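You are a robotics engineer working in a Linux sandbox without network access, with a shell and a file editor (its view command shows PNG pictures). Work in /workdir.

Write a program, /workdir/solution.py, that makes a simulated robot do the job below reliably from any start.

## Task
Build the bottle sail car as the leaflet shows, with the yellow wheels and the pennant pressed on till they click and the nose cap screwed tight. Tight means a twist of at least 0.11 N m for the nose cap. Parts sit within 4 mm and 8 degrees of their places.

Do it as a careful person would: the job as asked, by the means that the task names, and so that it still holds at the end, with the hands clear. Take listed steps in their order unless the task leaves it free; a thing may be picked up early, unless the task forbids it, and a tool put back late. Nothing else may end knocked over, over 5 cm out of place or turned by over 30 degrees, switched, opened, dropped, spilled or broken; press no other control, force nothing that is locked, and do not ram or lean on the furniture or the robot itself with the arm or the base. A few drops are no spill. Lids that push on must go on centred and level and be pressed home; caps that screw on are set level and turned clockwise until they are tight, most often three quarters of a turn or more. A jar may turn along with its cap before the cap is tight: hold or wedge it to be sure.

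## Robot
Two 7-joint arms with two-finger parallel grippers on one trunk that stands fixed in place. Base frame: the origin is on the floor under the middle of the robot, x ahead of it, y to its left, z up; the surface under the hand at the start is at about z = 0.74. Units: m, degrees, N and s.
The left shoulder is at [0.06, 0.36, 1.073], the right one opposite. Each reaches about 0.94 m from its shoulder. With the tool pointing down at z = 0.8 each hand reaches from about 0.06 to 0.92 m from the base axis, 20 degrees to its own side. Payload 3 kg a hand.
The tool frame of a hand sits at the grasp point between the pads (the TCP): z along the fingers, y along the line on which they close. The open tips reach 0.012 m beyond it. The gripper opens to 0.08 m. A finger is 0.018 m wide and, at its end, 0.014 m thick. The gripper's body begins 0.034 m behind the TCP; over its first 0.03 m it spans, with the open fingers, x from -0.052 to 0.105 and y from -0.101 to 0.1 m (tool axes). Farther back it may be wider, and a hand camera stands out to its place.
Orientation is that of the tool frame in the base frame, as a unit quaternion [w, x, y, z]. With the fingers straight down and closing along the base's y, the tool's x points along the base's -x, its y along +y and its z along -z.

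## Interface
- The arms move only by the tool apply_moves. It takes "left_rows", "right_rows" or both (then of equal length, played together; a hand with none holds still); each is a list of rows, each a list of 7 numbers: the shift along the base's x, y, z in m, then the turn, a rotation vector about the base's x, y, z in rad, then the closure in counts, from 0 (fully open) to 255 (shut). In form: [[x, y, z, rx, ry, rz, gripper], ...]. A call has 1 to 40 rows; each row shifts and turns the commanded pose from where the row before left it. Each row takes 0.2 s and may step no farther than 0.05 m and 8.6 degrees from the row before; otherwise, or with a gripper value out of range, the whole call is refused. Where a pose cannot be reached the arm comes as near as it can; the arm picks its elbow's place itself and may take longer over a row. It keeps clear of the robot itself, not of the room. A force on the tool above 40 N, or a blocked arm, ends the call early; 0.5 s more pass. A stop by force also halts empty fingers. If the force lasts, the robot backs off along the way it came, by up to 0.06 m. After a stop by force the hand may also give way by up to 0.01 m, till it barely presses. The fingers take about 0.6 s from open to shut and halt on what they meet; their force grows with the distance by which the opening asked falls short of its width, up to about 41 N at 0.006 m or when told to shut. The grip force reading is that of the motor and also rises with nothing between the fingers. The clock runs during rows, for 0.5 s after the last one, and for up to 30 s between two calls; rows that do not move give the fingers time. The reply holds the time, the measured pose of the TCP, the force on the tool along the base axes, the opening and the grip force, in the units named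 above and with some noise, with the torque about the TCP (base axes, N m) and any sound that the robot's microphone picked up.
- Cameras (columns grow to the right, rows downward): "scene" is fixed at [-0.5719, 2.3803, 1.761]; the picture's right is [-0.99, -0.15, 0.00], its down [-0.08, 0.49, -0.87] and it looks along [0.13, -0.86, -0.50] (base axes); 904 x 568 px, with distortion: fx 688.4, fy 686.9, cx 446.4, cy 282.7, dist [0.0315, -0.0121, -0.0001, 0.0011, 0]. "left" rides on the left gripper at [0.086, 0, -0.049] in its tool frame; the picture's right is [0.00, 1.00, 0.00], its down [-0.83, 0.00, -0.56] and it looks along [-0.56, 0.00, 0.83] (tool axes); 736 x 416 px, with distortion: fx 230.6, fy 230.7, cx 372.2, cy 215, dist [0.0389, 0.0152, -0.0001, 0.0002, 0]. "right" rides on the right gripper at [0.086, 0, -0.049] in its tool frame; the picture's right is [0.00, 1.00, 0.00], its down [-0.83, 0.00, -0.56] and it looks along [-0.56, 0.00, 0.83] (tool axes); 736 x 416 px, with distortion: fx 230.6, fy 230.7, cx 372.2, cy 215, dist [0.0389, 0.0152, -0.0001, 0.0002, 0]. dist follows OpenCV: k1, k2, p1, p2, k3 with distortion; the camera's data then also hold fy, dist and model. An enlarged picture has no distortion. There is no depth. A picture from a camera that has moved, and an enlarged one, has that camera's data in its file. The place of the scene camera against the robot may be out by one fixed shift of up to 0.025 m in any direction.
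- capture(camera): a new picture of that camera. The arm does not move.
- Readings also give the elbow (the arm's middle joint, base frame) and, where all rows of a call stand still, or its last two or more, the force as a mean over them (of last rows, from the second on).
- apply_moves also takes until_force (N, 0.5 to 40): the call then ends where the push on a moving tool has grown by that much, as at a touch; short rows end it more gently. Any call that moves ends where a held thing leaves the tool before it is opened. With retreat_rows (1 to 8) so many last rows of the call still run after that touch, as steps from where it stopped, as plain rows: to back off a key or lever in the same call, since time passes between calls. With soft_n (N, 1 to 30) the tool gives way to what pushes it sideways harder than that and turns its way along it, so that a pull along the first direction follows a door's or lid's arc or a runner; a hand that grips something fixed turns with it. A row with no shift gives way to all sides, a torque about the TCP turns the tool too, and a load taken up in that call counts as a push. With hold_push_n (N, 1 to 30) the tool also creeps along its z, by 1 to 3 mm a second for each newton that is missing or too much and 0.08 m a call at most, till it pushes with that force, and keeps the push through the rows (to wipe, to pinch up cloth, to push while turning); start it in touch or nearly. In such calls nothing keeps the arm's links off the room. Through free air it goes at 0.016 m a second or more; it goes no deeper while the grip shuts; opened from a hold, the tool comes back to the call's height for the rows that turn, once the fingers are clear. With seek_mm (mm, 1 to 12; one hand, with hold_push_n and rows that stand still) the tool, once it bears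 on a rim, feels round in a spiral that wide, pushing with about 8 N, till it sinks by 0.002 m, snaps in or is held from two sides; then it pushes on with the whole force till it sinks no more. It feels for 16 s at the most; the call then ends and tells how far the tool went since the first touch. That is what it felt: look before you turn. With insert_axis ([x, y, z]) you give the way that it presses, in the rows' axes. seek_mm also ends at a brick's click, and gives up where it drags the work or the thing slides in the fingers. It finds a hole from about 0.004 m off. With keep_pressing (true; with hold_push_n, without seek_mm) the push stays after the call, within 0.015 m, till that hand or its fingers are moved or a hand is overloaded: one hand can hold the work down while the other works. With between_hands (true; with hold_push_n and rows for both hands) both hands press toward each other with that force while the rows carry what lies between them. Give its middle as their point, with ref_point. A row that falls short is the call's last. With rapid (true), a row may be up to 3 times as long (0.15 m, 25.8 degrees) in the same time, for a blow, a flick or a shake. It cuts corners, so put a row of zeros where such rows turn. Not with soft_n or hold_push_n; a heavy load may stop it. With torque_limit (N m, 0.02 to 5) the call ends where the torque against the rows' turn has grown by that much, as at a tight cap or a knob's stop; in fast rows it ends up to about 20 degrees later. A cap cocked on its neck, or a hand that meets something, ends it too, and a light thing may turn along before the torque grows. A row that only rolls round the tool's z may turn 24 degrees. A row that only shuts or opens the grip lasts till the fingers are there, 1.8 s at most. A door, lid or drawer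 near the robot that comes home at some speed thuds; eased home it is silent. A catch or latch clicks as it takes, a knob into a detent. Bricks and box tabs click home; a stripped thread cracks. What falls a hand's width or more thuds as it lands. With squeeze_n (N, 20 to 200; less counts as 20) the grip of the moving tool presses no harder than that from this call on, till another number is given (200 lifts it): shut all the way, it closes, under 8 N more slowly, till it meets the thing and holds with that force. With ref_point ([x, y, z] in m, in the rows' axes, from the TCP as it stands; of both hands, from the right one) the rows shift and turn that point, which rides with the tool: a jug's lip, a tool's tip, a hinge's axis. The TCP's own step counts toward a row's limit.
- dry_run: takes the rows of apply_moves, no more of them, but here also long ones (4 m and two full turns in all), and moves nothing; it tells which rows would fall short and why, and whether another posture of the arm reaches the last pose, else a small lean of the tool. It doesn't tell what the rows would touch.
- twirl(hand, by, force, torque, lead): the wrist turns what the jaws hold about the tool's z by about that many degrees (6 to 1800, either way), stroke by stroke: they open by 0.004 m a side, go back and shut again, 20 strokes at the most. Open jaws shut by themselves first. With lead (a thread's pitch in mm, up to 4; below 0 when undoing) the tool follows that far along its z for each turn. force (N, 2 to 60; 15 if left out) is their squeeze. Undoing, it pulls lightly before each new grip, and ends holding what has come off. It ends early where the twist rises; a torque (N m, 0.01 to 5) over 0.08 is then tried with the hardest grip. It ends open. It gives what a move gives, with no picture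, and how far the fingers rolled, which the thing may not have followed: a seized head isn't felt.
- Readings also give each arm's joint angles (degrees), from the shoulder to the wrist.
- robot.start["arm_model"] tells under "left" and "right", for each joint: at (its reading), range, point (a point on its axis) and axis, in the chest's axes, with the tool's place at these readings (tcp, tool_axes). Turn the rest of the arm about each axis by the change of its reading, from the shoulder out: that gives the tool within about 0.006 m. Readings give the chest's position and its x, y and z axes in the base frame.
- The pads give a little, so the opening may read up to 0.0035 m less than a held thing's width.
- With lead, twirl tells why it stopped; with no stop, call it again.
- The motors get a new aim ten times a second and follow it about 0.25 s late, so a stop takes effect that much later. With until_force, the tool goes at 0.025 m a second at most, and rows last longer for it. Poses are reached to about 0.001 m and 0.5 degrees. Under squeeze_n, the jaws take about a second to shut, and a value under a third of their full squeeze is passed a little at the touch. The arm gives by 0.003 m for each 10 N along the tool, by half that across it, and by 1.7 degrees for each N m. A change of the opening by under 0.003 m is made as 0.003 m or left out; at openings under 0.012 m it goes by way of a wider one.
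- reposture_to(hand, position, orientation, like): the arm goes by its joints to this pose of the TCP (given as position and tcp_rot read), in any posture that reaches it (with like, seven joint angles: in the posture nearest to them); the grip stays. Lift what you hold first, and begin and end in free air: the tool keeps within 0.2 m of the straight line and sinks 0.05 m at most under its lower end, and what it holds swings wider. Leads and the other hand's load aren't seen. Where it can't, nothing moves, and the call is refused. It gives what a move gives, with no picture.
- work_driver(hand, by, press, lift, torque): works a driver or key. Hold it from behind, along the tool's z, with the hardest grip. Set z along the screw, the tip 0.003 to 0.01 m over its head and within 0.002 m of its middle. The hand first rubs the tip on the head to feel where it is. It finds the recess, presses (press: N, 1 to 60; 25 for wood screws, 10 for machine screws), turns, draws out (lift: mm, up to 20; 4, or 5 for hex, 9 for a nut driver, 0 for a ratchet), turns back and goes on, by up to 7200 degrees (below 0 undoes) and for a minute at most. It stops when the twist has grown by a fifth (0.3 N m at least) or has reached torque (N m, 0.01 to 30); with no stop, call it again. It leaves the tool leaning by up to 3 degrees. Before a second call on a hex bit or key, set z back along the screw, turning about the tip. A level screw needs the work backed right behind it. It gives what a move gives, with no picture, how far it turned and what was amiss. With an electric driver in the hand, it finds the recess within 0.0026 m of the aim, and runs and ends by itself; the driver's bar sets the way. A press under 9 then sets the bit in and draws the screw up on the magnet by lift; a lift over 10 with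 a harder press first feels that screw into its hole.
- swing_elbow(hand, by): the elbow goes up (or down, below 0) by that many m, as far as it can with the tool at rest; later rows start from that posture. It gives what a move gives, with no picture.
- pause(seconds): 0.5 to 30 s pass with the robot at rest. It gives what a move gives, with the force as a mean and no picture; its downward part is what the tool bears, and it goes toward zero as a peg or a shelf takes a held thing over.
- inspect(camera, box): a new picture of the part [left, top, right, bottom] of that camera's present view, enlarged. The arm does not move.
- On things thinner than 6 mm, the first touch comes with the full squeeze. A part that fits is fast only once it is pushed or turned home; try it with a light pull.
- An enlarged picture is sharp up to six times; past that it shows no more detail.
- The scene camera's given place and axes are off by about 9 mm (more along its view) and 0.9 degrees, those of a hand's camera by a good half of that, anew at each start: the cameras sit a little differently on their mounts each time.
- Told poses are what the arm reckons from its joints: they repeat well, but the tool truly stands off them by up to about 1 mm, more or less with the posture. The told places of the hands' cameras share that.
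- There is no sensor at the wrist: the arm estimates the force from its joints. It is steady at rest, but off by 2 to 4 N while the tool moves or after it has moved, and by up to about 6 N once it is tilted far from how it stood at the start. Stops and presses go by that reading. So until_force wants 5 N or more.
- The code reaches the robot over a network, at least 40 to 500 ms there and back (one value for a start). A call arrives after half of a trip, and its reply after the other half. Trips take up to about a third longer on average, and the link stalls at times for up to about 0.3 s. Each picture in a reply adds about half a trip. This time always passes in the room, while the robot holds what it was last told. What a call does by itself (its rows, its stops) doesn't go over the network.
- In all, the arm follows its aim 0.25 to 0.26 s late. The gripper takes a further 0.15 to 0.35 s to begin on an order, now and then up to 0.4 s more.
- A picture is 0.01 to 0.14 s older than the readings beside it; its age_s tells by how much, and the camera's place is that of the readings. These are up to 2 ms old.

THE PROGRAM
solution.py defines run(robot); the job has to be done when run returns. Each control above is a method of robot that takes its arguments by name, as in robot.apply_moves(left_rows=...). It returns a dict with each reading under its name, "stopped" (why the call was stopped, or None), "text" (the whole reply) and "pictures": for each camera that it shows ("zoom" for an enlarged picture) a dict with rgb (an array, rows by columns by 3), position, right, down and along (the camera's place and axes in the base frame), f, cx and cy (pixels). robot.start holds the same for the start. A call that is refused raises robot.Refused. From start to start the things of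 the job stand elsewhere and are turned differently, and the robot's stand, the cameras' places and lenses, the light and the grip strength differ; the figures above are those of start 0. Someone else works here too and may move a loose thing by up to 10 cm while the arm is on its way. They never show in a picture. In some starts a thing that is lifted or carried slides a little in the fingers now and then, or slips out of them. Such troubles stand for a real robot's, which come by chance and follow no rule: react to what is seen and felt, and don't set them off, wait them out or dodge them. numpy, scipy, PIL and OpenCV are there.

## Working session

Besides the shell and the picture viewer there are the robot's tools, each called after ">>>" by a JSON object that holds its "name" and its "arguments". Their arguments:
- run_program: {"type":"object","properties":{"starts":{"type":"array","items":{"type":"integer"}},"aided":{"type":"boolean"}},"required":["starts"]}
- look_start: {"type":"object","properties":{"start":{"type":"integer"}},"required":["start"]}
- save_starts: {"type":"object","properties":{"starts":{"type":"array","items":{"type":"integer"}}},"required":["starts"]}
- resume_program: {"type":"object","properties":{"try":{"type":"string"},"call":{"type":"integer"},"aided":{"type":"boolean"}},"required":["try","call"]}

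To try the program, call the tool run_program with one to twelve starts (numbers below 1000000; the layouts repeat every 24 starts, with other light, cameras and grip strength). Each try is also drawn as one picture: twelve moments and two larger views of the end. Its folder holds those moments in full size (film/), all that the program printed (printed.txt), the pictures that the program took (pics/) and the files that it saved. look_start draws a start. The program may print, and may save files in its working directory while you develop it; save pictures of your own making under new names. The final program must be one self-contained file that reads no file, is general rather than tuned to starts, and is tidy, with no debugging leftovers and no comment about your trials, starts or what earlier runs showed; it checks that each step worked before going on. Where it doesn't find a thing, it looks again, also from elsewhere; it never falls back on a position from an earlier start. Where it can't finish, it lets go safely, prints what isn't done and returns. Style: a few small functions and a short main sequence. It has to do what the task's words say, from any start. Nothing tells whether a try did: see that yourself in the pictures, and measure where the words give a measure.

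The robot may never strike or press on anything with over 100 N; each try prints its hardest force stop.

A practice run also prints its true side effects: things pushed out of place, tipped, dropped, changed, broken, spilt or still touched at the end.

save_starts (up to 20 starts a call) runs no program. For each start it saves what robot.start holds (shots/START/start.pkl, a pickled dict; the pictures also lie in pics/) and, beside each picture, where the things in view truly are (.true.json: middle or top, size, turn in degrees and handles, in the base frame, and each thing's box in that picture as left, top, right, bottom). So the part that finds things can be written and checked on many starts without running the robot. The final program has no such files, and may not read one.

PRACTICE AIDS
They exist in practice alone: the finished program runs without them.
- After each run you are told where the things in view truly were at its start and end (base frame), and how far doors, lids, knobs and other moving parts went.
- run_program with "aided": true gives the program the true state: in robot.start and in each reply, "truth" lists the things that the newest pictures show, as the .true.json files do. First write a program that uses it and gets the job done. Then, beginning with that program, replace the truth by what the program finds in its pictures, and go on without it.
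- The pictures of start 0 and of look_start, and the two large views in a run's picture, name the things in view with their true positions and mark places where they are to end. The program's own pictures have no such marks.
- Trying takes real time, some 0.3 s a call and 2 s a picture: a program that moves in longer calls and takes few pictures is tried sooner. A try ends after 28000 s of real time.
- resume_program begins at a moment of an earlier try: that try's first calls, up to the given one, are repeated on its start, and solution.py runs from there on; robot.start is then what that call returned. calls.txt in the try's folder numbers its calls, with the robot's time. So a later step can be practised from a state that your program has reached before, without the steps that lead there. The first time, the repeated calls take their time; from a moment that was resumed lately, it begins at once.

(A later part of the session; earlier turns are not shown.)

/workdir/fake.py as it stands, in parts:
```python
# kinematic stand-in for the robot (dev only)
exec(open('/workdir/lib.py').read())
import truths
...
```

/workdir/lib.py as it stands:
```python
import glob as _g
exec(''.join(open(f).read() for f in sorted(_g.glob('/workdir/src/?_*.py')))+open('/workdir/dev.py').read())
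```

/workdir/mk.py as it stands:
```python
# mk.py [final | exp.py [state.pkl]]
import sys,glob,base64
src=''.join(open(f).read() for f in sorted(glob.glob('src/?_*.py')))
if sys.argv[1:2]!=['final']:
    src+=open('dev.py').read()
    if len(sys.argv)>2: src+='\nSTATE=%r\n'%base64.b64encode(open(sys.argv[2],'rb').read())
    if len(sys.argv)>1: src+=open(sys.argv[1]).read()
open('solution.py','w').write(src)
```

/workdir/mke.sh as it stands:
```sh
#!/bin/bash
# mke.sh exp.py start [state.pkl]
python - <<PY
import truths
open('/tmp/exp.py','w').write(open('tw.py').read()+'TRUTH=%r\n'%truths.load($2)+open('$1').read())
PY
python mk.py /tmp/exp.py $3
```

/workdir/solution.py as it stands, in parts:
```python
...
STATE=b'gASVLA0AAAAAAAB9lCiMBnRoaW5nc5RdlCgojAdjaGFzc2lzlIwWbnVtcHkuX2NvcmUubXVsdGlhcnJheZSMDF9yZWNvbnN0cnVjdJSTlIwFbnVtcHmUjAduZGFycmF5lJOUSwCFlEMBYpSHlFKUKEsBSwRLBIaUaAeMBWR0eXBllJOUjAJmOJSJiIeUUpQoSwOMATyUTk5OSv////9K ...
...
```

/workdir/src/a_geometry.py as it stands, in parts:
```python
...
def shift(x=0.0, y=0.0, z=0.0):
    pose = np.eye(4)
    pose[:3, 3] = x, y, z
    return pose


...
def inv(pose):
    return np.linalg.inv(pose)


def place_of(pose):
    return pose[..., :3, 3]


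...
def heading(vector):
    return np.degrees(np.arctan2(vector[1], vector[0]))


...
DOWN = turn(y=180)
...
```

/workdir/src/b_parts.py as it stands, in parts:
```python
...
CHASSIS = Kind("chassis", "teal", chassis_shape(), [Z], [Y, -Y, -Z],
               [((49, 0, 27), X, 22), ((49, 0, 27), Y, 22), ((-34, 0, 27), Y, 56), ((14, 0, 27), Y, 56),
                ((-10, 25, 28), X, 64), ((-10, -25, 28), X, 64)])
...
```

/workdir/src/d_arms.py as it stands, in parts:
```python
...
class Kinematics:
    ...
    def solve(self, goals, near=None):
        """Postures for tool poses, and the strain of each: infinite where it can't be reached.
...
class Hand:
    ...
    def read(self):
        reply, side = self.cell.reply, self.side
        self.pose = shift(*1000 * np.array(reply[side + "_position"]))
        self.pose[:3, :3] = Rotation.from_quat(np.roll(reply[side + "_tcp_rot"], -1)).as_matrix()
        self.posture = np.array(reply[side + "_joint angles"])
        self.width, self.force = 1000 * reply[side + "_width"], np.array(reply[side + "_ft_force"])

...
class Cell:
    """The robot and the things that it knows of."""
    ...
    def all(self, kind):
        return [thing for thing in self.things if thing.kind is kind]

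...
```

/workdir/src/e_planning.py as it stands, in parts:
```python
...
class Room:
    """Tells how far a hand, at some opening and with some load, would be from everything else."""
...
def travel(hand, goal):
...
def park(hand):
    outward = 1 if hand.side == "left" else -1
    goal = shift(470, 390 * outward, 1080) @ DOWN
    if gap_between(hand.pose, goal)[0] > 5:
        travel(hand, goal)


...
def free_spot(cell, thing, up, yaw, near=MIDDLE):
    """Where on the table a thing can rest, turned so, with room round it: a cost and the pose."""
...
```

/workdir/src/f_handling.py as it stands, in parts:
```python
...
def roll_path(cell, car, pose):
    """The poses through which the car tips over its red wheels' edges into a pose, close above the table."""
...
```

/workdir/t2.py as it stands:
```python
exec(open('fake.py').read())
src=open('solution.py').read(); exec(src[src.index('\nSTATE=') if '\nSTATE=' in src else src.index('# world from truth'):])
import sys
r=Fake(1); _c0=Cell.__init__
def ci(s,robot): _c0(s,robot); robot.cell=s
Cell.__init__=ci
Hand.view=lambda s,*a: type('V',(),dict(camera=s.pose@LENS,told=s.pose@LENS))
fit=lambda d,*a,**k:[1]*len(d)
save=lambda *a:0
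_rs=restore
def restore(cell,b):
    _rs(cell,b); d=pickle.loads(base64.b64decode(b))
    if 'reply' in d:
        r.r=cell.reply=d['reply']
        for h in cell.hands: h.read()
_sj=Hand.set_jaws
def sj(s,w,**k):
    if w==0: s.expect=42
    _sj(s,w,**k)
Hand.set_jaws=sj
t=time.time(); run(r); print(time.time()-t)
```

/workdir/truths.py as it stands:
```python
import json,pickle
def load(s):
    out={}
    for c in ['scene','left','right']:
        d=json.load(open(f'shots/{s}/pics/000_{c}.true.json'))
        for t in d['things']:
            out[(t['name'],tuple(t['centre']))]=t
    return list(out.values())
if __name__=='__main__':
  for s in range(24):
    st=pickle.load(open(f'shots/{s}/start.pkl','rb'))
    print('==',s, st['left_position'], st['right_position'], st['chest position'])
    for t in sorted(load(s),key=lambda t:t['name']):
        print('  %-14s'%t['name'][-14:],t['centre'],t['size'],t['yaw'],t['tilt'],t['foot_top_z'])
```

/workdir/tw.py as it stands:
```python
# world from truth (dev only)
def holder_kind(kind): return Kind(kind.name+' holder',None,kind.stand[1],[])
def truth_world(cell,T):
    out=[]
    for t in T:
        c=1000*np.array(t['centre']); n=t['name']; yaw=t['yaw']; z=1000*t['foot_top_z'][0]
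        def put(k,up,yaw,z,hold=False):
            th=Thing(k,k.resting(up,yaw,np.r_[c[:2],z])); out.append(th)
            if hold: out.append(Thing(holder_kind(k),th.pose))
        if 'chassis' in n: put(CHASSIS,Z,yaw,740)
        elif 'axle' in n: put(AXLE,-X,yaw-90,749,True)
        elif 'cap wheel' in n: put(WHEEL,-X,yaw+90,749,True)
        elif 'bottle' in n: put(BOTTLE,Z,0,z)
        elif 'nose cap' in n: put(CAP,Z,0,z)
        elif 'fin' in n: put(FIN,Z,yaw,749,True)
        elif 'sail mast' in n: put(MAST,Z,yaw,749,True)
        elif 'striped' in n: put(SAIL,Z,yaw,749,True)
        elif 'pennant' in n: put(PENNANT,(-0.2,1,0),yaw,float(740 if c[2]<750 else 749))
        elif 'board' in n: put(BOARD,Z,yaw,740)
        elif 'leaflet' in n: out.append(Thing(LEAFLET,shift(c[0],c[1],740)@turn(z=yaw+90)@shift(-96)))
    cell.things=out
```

View /tmp/m.png

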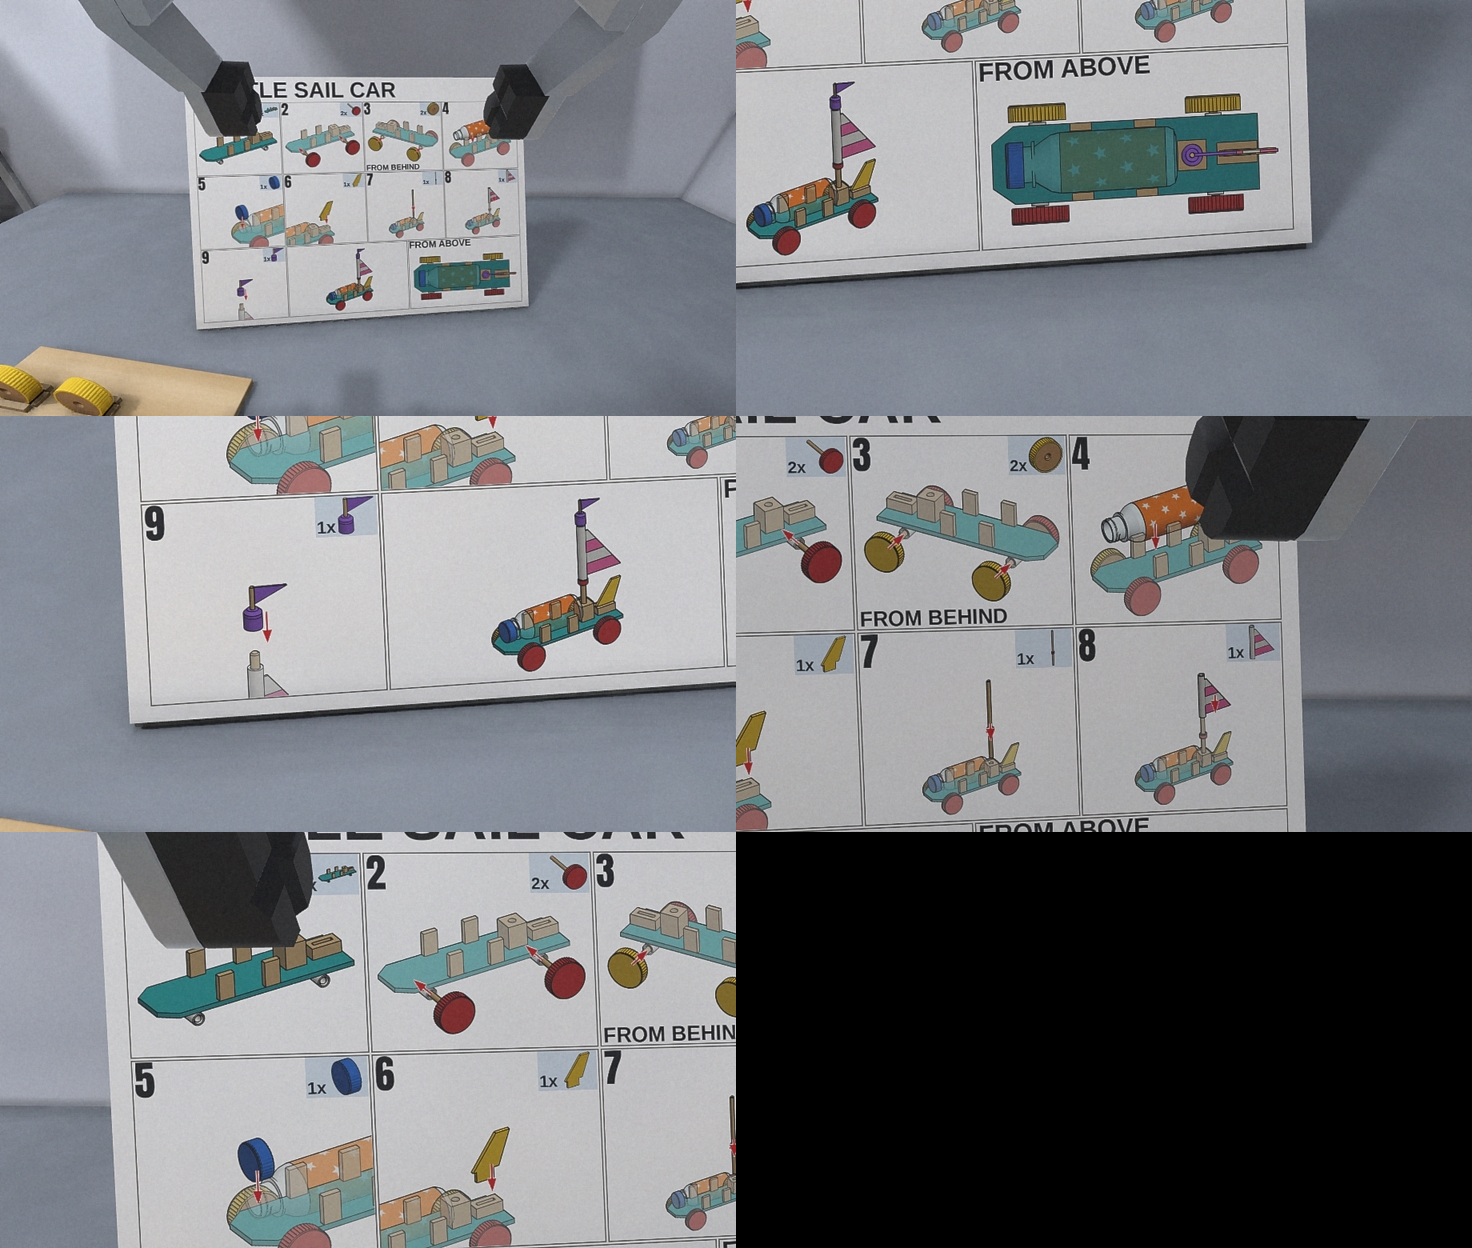

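```bash
cd /workdir && cat > e7.py <<'EOF'
def run(robot):
    cell=Cell(robot); restore(cell,STATE); L,R=cell.hands; cell.edge=np.array([1,0,490.])
    car=cell.all(CHASSIS)[0]; hand=R
    print(inv(car.offset))
    bare = Room(hand, 80)
    for yaw in range(0, 360, 15):
        cost, pose = free_spot(cell, car, Y, yaw)
        path=np.array(roll_path(cell, car, pose))
        tools = path @ inv(car.offset)
        postures, strains = hand.arm.solve(tools[::3])
        print(yaw, round(cost,2), place_of(pose), heading(pose[:3,0]).round(), path[0][:3,2], strains, np.array(list(map(bare.at, tools[::3], postures))))
EOF
./mke.sh e7.py 1 runs/010_start1/state_axles.pkl; python t2.py
```

```text
[[  0.   -1.   -0.  -11. ]
 [ -0.7  -0.   -0.7  30.2]
 [  0.7   0.   -0.7  32.4]
 [  0.    0.    0.    1. ]]
0 0.44 [680.1 -60.  781.1] 0.0 [0. 0. 1.] [inf 0.1 0.  0.  0.  0.  0.1] [-54.3  14.4  30.   30.   30.   30.   11.5]
15 0.37 [676.2 -30.5 781.1] 15.0 [-0.  0.  1.] [0.4 0.  0.  0.  0.  0.  0.1] [-21.9  12.   30.   30.   30.   30.   11.7]
30 0.36 [672.6 -17.  781.1] 30.0 [-0.  0.  1.] [0. 0. 0. 0. 0. 0. 0.] [-21.9   0.7  24.4  30.   30.   30.   20.2]
45 0.33 [669.5  -4.3 781.1] 45.0 [-0.  0.  1.] [0.1 0.  0.  0.  0.  0.  0.1] [-22.  -16.4  20.7  30.   30.   30.   24.9]
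60 0.26 [652.1   7.6 781.1] 60.0 [-0.  0.  1.] [0.1 0.1 0.  0.  0.  0.  inf] [-22.   -7.8   5.2  29.8  30.   30.   24.9]
75 0.2 [635.5   4.  781.1] 75.0 [-0.  0.  1.] [0.2 0.1 0.  0.  0.  0.  inf] [-18.6 -21.7   6.   30.   30.   30.   24.9]
90 0.26 [650.    0.1 781.1] 90.0 [-0.  0.  1.] [0.3 0.  0.  0.  0.  0.5 inf] [ -7.8  -9.7   0.8  28.   30.   30.  -13.1]
105 0.26 [650.5  -3.8 781.1] 105.0 [-0. -0.  1.] [inf 0.2 0.  0.  0.  inf inf] [ 15.8  15.3  16.9  17.6  30.   30.  -52.7]
120 0.34 [667.    7.6 781.1] 120.0 [-0. -0.  1.] [inf 0.3 0.  0.  0.1 inf inf] [ 19.9  26.   26.7  29.   30.   30.  -72.2]
135 0.38 [684.3 -10.5 781.1] 135.0 [-0. -0.  1.] [inf inf inf 0.4 0.4 inf inf] [ 30.  30.  30.  30.  30.  30. -78.]
150 0.44 [702.4   2.1 781.1] 150.0 [-0. -0.  1.] [0.7 inf inf inf inf inf inf] [ 16.3  30.   30.   30.   30.   23.3 -74.6]
165 0.48 [706.  -59.5 781.1] 165.0 [-0. -0.  1.] [0.1 0.1 inf inf inf inf inf] [-17.3  22.5  28.6  30.   30.   30.   11.6]
180 0.42 [694.9 -60.  781.1] 180.0 [-0. -0.  1.] [0.1 0.  0.2 inf inf inf inf] [-8.7  0.6 30.  30.  30.  30.  -1.6]
195 0.34 [668.8 -44.5 781.1] -165.0 [ 0. -0.  1.] [0.  0.  0.  0.3 inf inf inf] [-6.4 20.9 30.  30.  30.  30.  24.9]
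210 0.27 [672.4 -28.  781.1] -150.0 [ 0. -0.  1.] [0.1 0.  0.  0.  0.4 inf inf] [14.9 30.  30.  30.  30.  20.5 17.1]
225 0.26 [675.5 -10.7 781.1] -135.0 [ 0. -0.  1.] [inf 0.2 0.  0.  0.1 0.5 inf] [-32.8  30.   30.   30.   30.    4.8  -8.8]
240 0.26 [677.9  -7.6 781.1] -120.0 [ 0. -0.  1.] [inf inf 0.1 0.  0.  0.2 inf] [-25.   29.1  30.   30.   30.    2.6 -11.7]
255 0.2 [664.5  -4.  781.1] -105.0 [ 0. -0.  1.] [inf inf 0.2 0.  0.  0.1 inf] [-41.7  30.   30.   30.   26.   21.7   7.7]
270 0.2 [665.   -0.1 781.1] -90.0 [ 0. -0.  1.] [inf inf inf 0.  0.  0.  0.2] [-76.1  19.8  30.   30.   30.   30.   -8. ]
285 0.22 [664.5  18.8 781.1] -75.0 [0. 0. 1.] [inf inf inf 0.  0.  0.  0.5] [-19.1 -42.6  30.   30.   30.   15.7 -18. ]
300 0.27 [678.   -7.6 781.1] -60.0 [0. 0. 1.] [inf inf inf 0.  0.  0.1 inf] [-64.7 -37.8  30.   30.   30.   21.9  21.8]
315 0.37 [690.7  -4.5 781.1] -45.0 [0. 0. 1.] [inf inf inf 0.  0.  0.  0.6] [-56.2 -42.   30.   30.   30.   30.   24.9]
330 0.44 [717.6  12.9 781.1] -30.0 [0. 0. 1.] [inf inf inf 0.1 0.  0.  0.1] [ 21.7 -43.6  15.5  30.   30.   30.   24.9]
345 0.46 [714.   44.5 781.1] -15.0 [0. 0. 1.] [inf inf inf 0.2 0.  0.  0. ] [-55.1 -51.6  -6.6  30.   30.   30.   24.9]
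2.561452865600586
```

```bash
cd /workdir && cat > /tmp/lay.py <<'EOF'
exec(open('/workdir/lib.py').read()); exec(open('/workdir/tw.py').read())
import truths
ims=[]
for s in range(24):
    class C: pass
    c=C(); truth_world(c,truths.load(s))
    im=np.full((300,400,3),255,np.uint8)
    P=lambda p:np.c_[200-p[:,1]/3.6, 300-(p[:,0]-250)/3.2].astype(np.int32)
    col=dict(teal=(0,150,150),red=(220,0,0),yellow=(230,200,0),orange=(255,120,0),blue=(0,0,255),pink=(255,100,180),purple=(130,0,200),wood=(220,190,150),paper=(180,180,180))
    for t in sorted(c.things,key=lambda t:-t.kind.radius):
        if t.kind.colour: cv2.fillConvexPoly(im,cv2.convexHull(P(t.corners)),col[t.kind.colour])
    for y in (360,-360):
        a=np.radians(np.arange(-90,90,3)); cv2.polylines(im,[P(np.c_[60+800*np.cos(a),y+800*np.sin(a)])],False,(200,200,200))
    cv2.drawMarker(im,tuple(map(int,P(np.array([[600,0]]))[0])),(0,0,0),0,8)
    cv2.putText(im,str(s),(5,20),0,.6,(0,0,0)); cv2.rectangle(im,(0,0),(399,299),(0,0,0))
    ims.append(im[20:270] if 0 else im)
cv2.imwrite('/tmp/m.png',np.vstack([np.hstack(ims[i:i+4]) for i in range(0,24,4)])[...,::-1])
EOF
python /tmp/lay.py
```

```text
(no output)
```

View /tmp/m.png

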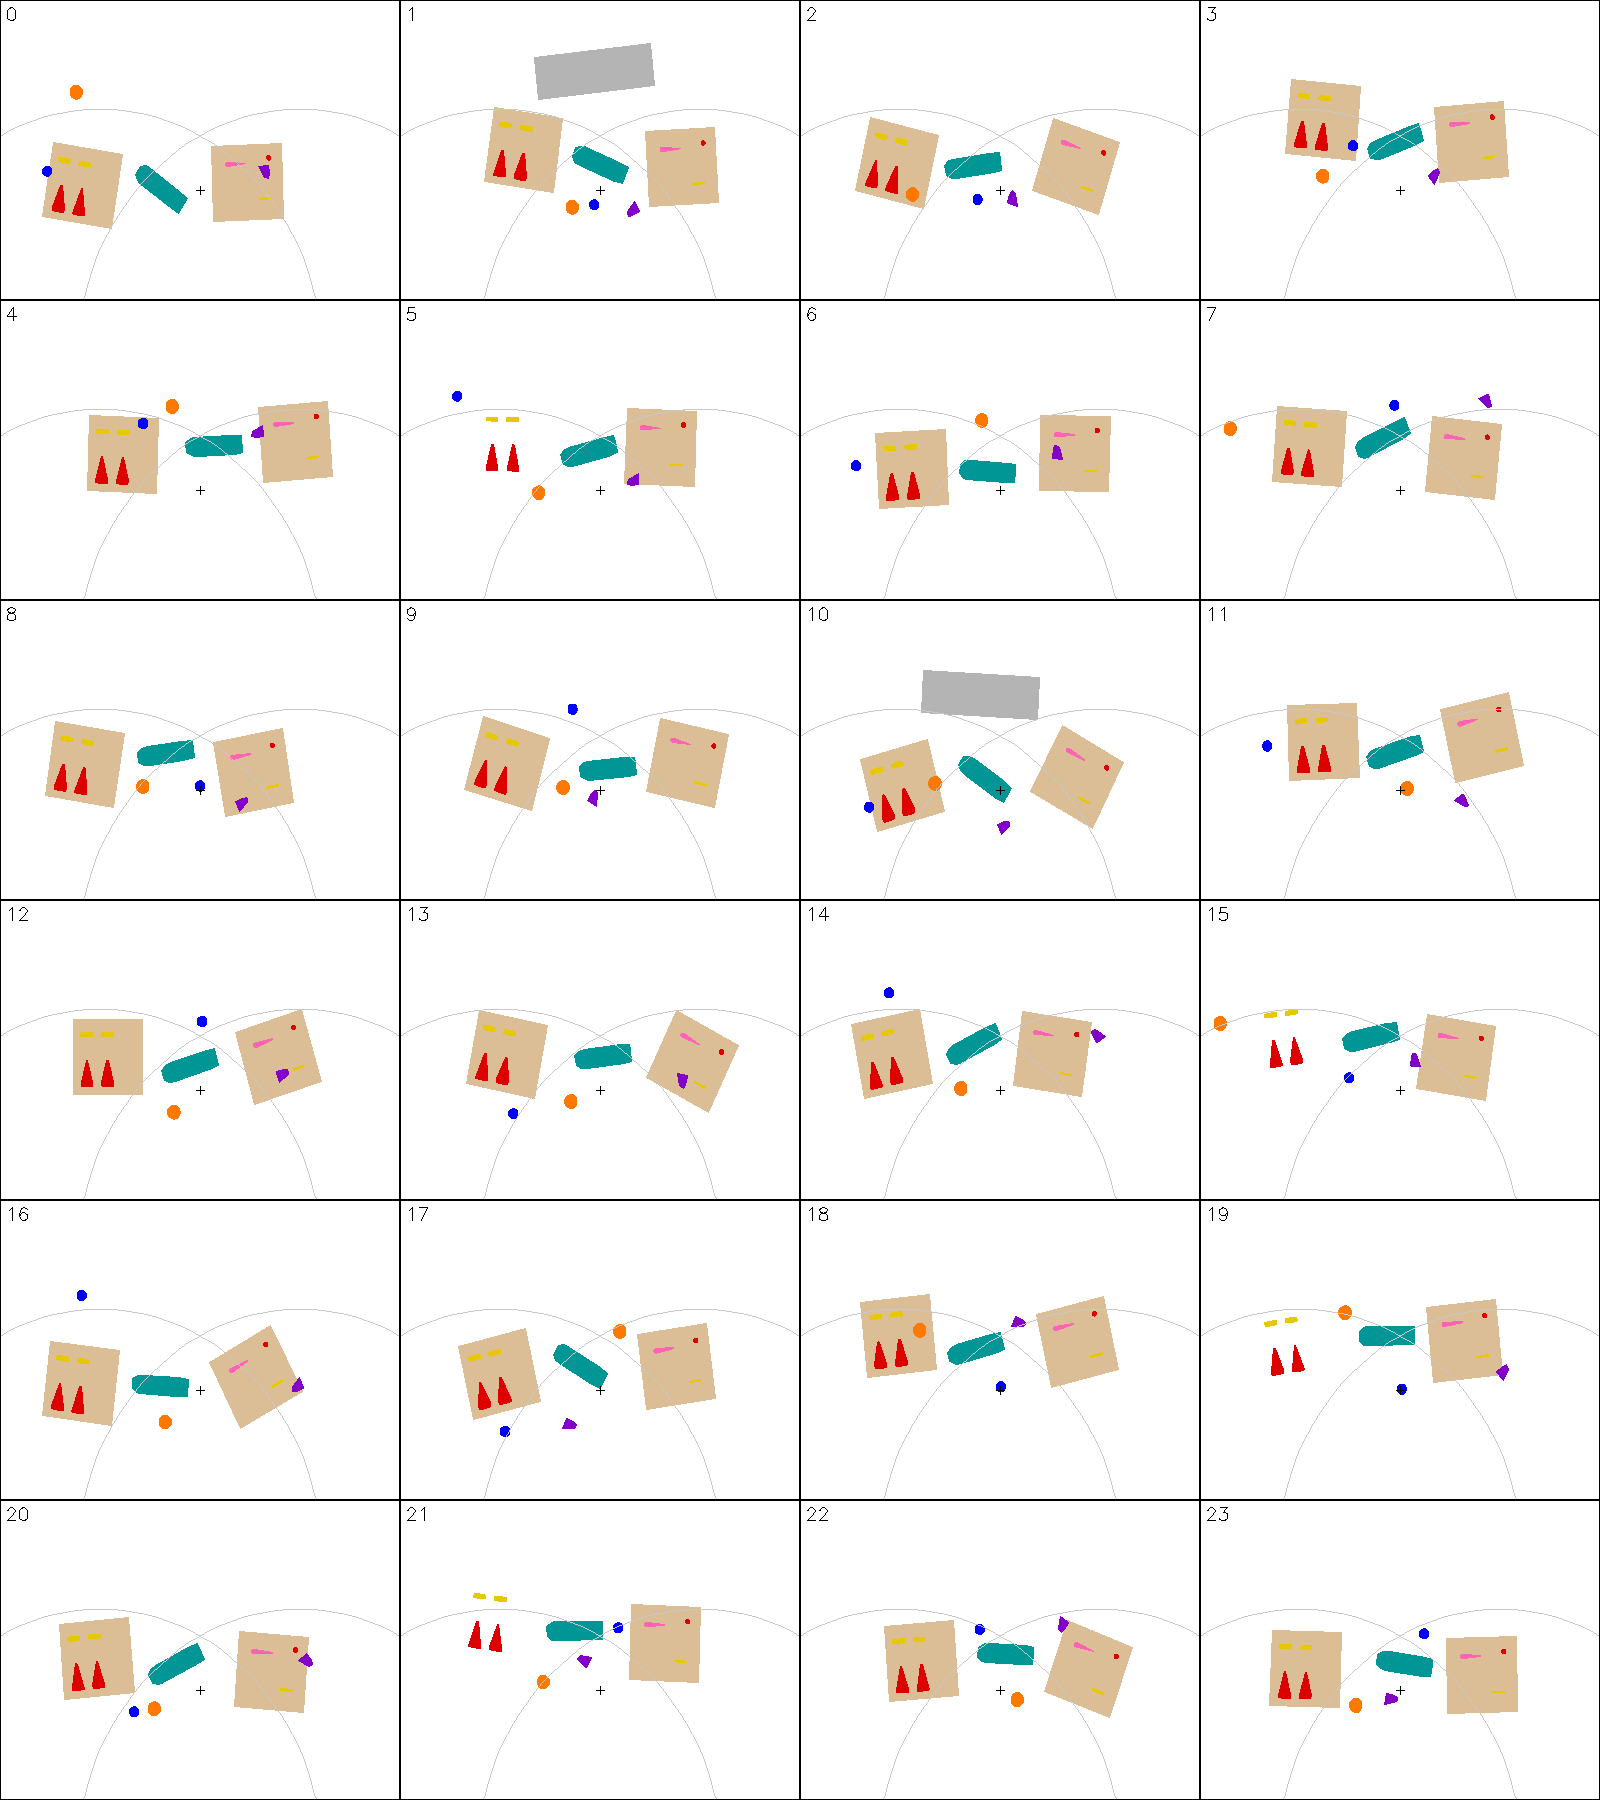

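```bash
cd /workdir
python truths.py | grep == | cut -c1-100; cat meas.py | head -30
cat > e8.py <<'EOF'
def run(robot):
    cell=Cell(robot); L,R=cell.hands; truth={}
    def snap(h):
        r=robot.inspect(camera=h.side,box=[0,0,736,416])
        r=robot.capture(camera=h.side) if 0 else r
        for t in r.get('truth',[]) if isinstance(r.get('truth'),list) else []: truth[t['name'],tuple(t['centre'])]=t
        out.append((h.side,L.pose,R.pose,r['pictures']['zoom']))
    out=[]
    park(L); park(R); snap(L); snap(R)
    travel(L,shift(420,60,1120)@DOWN); snap(L)
    pickle.dump((out,list(truth.values())),open('survey.pkl','wb')); print(len(truth),cell.reply['t'])
EOF
python mk.py e8.py
```

```text
== 0 [0.5055, 0.2294, 0.9969] [0.5354, -0.2215, 1.0397] [0.0, 0.0001, 1.0732]
== 1 [0.6498, 0.1944, 0.9953] [0.4956, -0.2945, 1.0122] [0.0001, -0.0001, 1.0731]
== 2 [0.5974, 0.2133, 1.0887] [0.4869, -0.1624, 1.0387] [-0.0001, 0.0, 1.073]
== 3 [0.573, 0.1624, 0.9985] [0.5447, -0.2941, 1.0358] [0.0002, -0.0001, 1.073]
== 4 [0.5992, 0.1788, 0.9973] [0.5574, -0.3166, 1.0079] [-0.0001, -0.0001, 1.073]
== 5 [0.3674, 0.6458, 1.0425] [0.5301, -0.2061, 1.07] [0.0001, -0.0001, 1.0729]
== 6 [0.5703, 0.1895, 1.0805] [0.5773, -0.3314, 0.9946] [-0.0001, 0.0, 1.0729]
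== 7 [0.5419, 0.1932, 1.067] [0.5491, -0.2104, 1.037] [-0.0, 0.0, 1.0729]
== 8 [0.4635, 0.2673, 1.0183] [0.6204, -0.2063, 1.0113] [0.0001, 0.0002, 1.0729]
== 9 [0.5727, 0.2388, 1.0143] [0.5142, -0.2721, 1.021] [0.0, 0.0, 1.0729]
== 10 [0.6448, 0.267, 1.0314] [0.5145, -0.1987, 1.0936] [0.0, 0.0002, 1.073]
== 11 [0.6571, 0.1618, 1.0644] [0.4957, -0.3061, 1.0497] [-0.0, -0.0, 1.0731]
== 12 [0.607, 0.2832, 1.0676] [0.4687, -0.2894, 1.0988] [0.0, 0.0, 1.0728]
== 13 [0.5177, 0.1234, 1.0357] [0.5375, -0.2365, 1.0956] [0.0001, 0.0001, 1.073]
== 14 [0.543, 0.1932, 1.0785] [0.4984, -0.2052, 1.027] [-0.0, 0.0001, 1.073]
== 15 [0.5077, 0.2086, 1.0694] [0.4903, -0.1988, 1.0395] [0.0001, -0.0001, 1.0731]
== 16 [0.5789, 0.3318, 1.0088] [0.5209, -0.1293, 1.043] [0.0001, -0.0002, 1.073]
== 17 [0.4776, 0.21, 1.0909] [0.511, -0.2152, 1.0539] [-0.0001, -0.0001, 1.073]
== 18 [0.5293, 0.2912, 1.0331] [0.6614, -0.228, 1.0724] [0.0, -0.0001, 1.073]
== 19 [0.4932, 0.2124, 1.0939] [0.5939, -0.2688, 1.0634] [0.0001, 0.0, 1.0729]
== 20 [0.5706, 0.1737, 1.0134] [0.5836, -0.3332, 1.0448] [0.0001, 0.0001, 1.073]
== 21 [0.4945, 0.1986, 1.0427] [0.5601, -0.1603, 1.0703] [0.0002, 0.0, 1.073]
== 22 [0.4917, 0.1856, 1.0776] [0.5079, -0.3184, 1.0732] [0.0, -0.0, 1.0731]
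== 23 [0.5597, 0.1963, 1.0455] [0.5426, -0.227, 1.0421] [0.0001, 0.0001, 1.073]
import json,numpy as np,cv2,glob
from PIL import Image
def load(f):
    d=json.load(open(f.replace('.png','.json'))); d['rgb']=np.array(Image.open(f).convert('RGB')); return d
def ray(d,u,v,rot=True):
    if rot: u,v=735-u,415-v
    r=np.array(d['along'])+np.array(d['right'])*(u-d['cx'])/d['f']+np.array(d['down'])*(v-d['cy'])/d['f']
    return np.array(d['position']),r
def onplane(d,u,v,p0,n,rot=True):
    o,r=ray(d,u,v,rot); n=np.array(n,float); return o+r*((np.array(p0)-o)@n)/(r@n)
```

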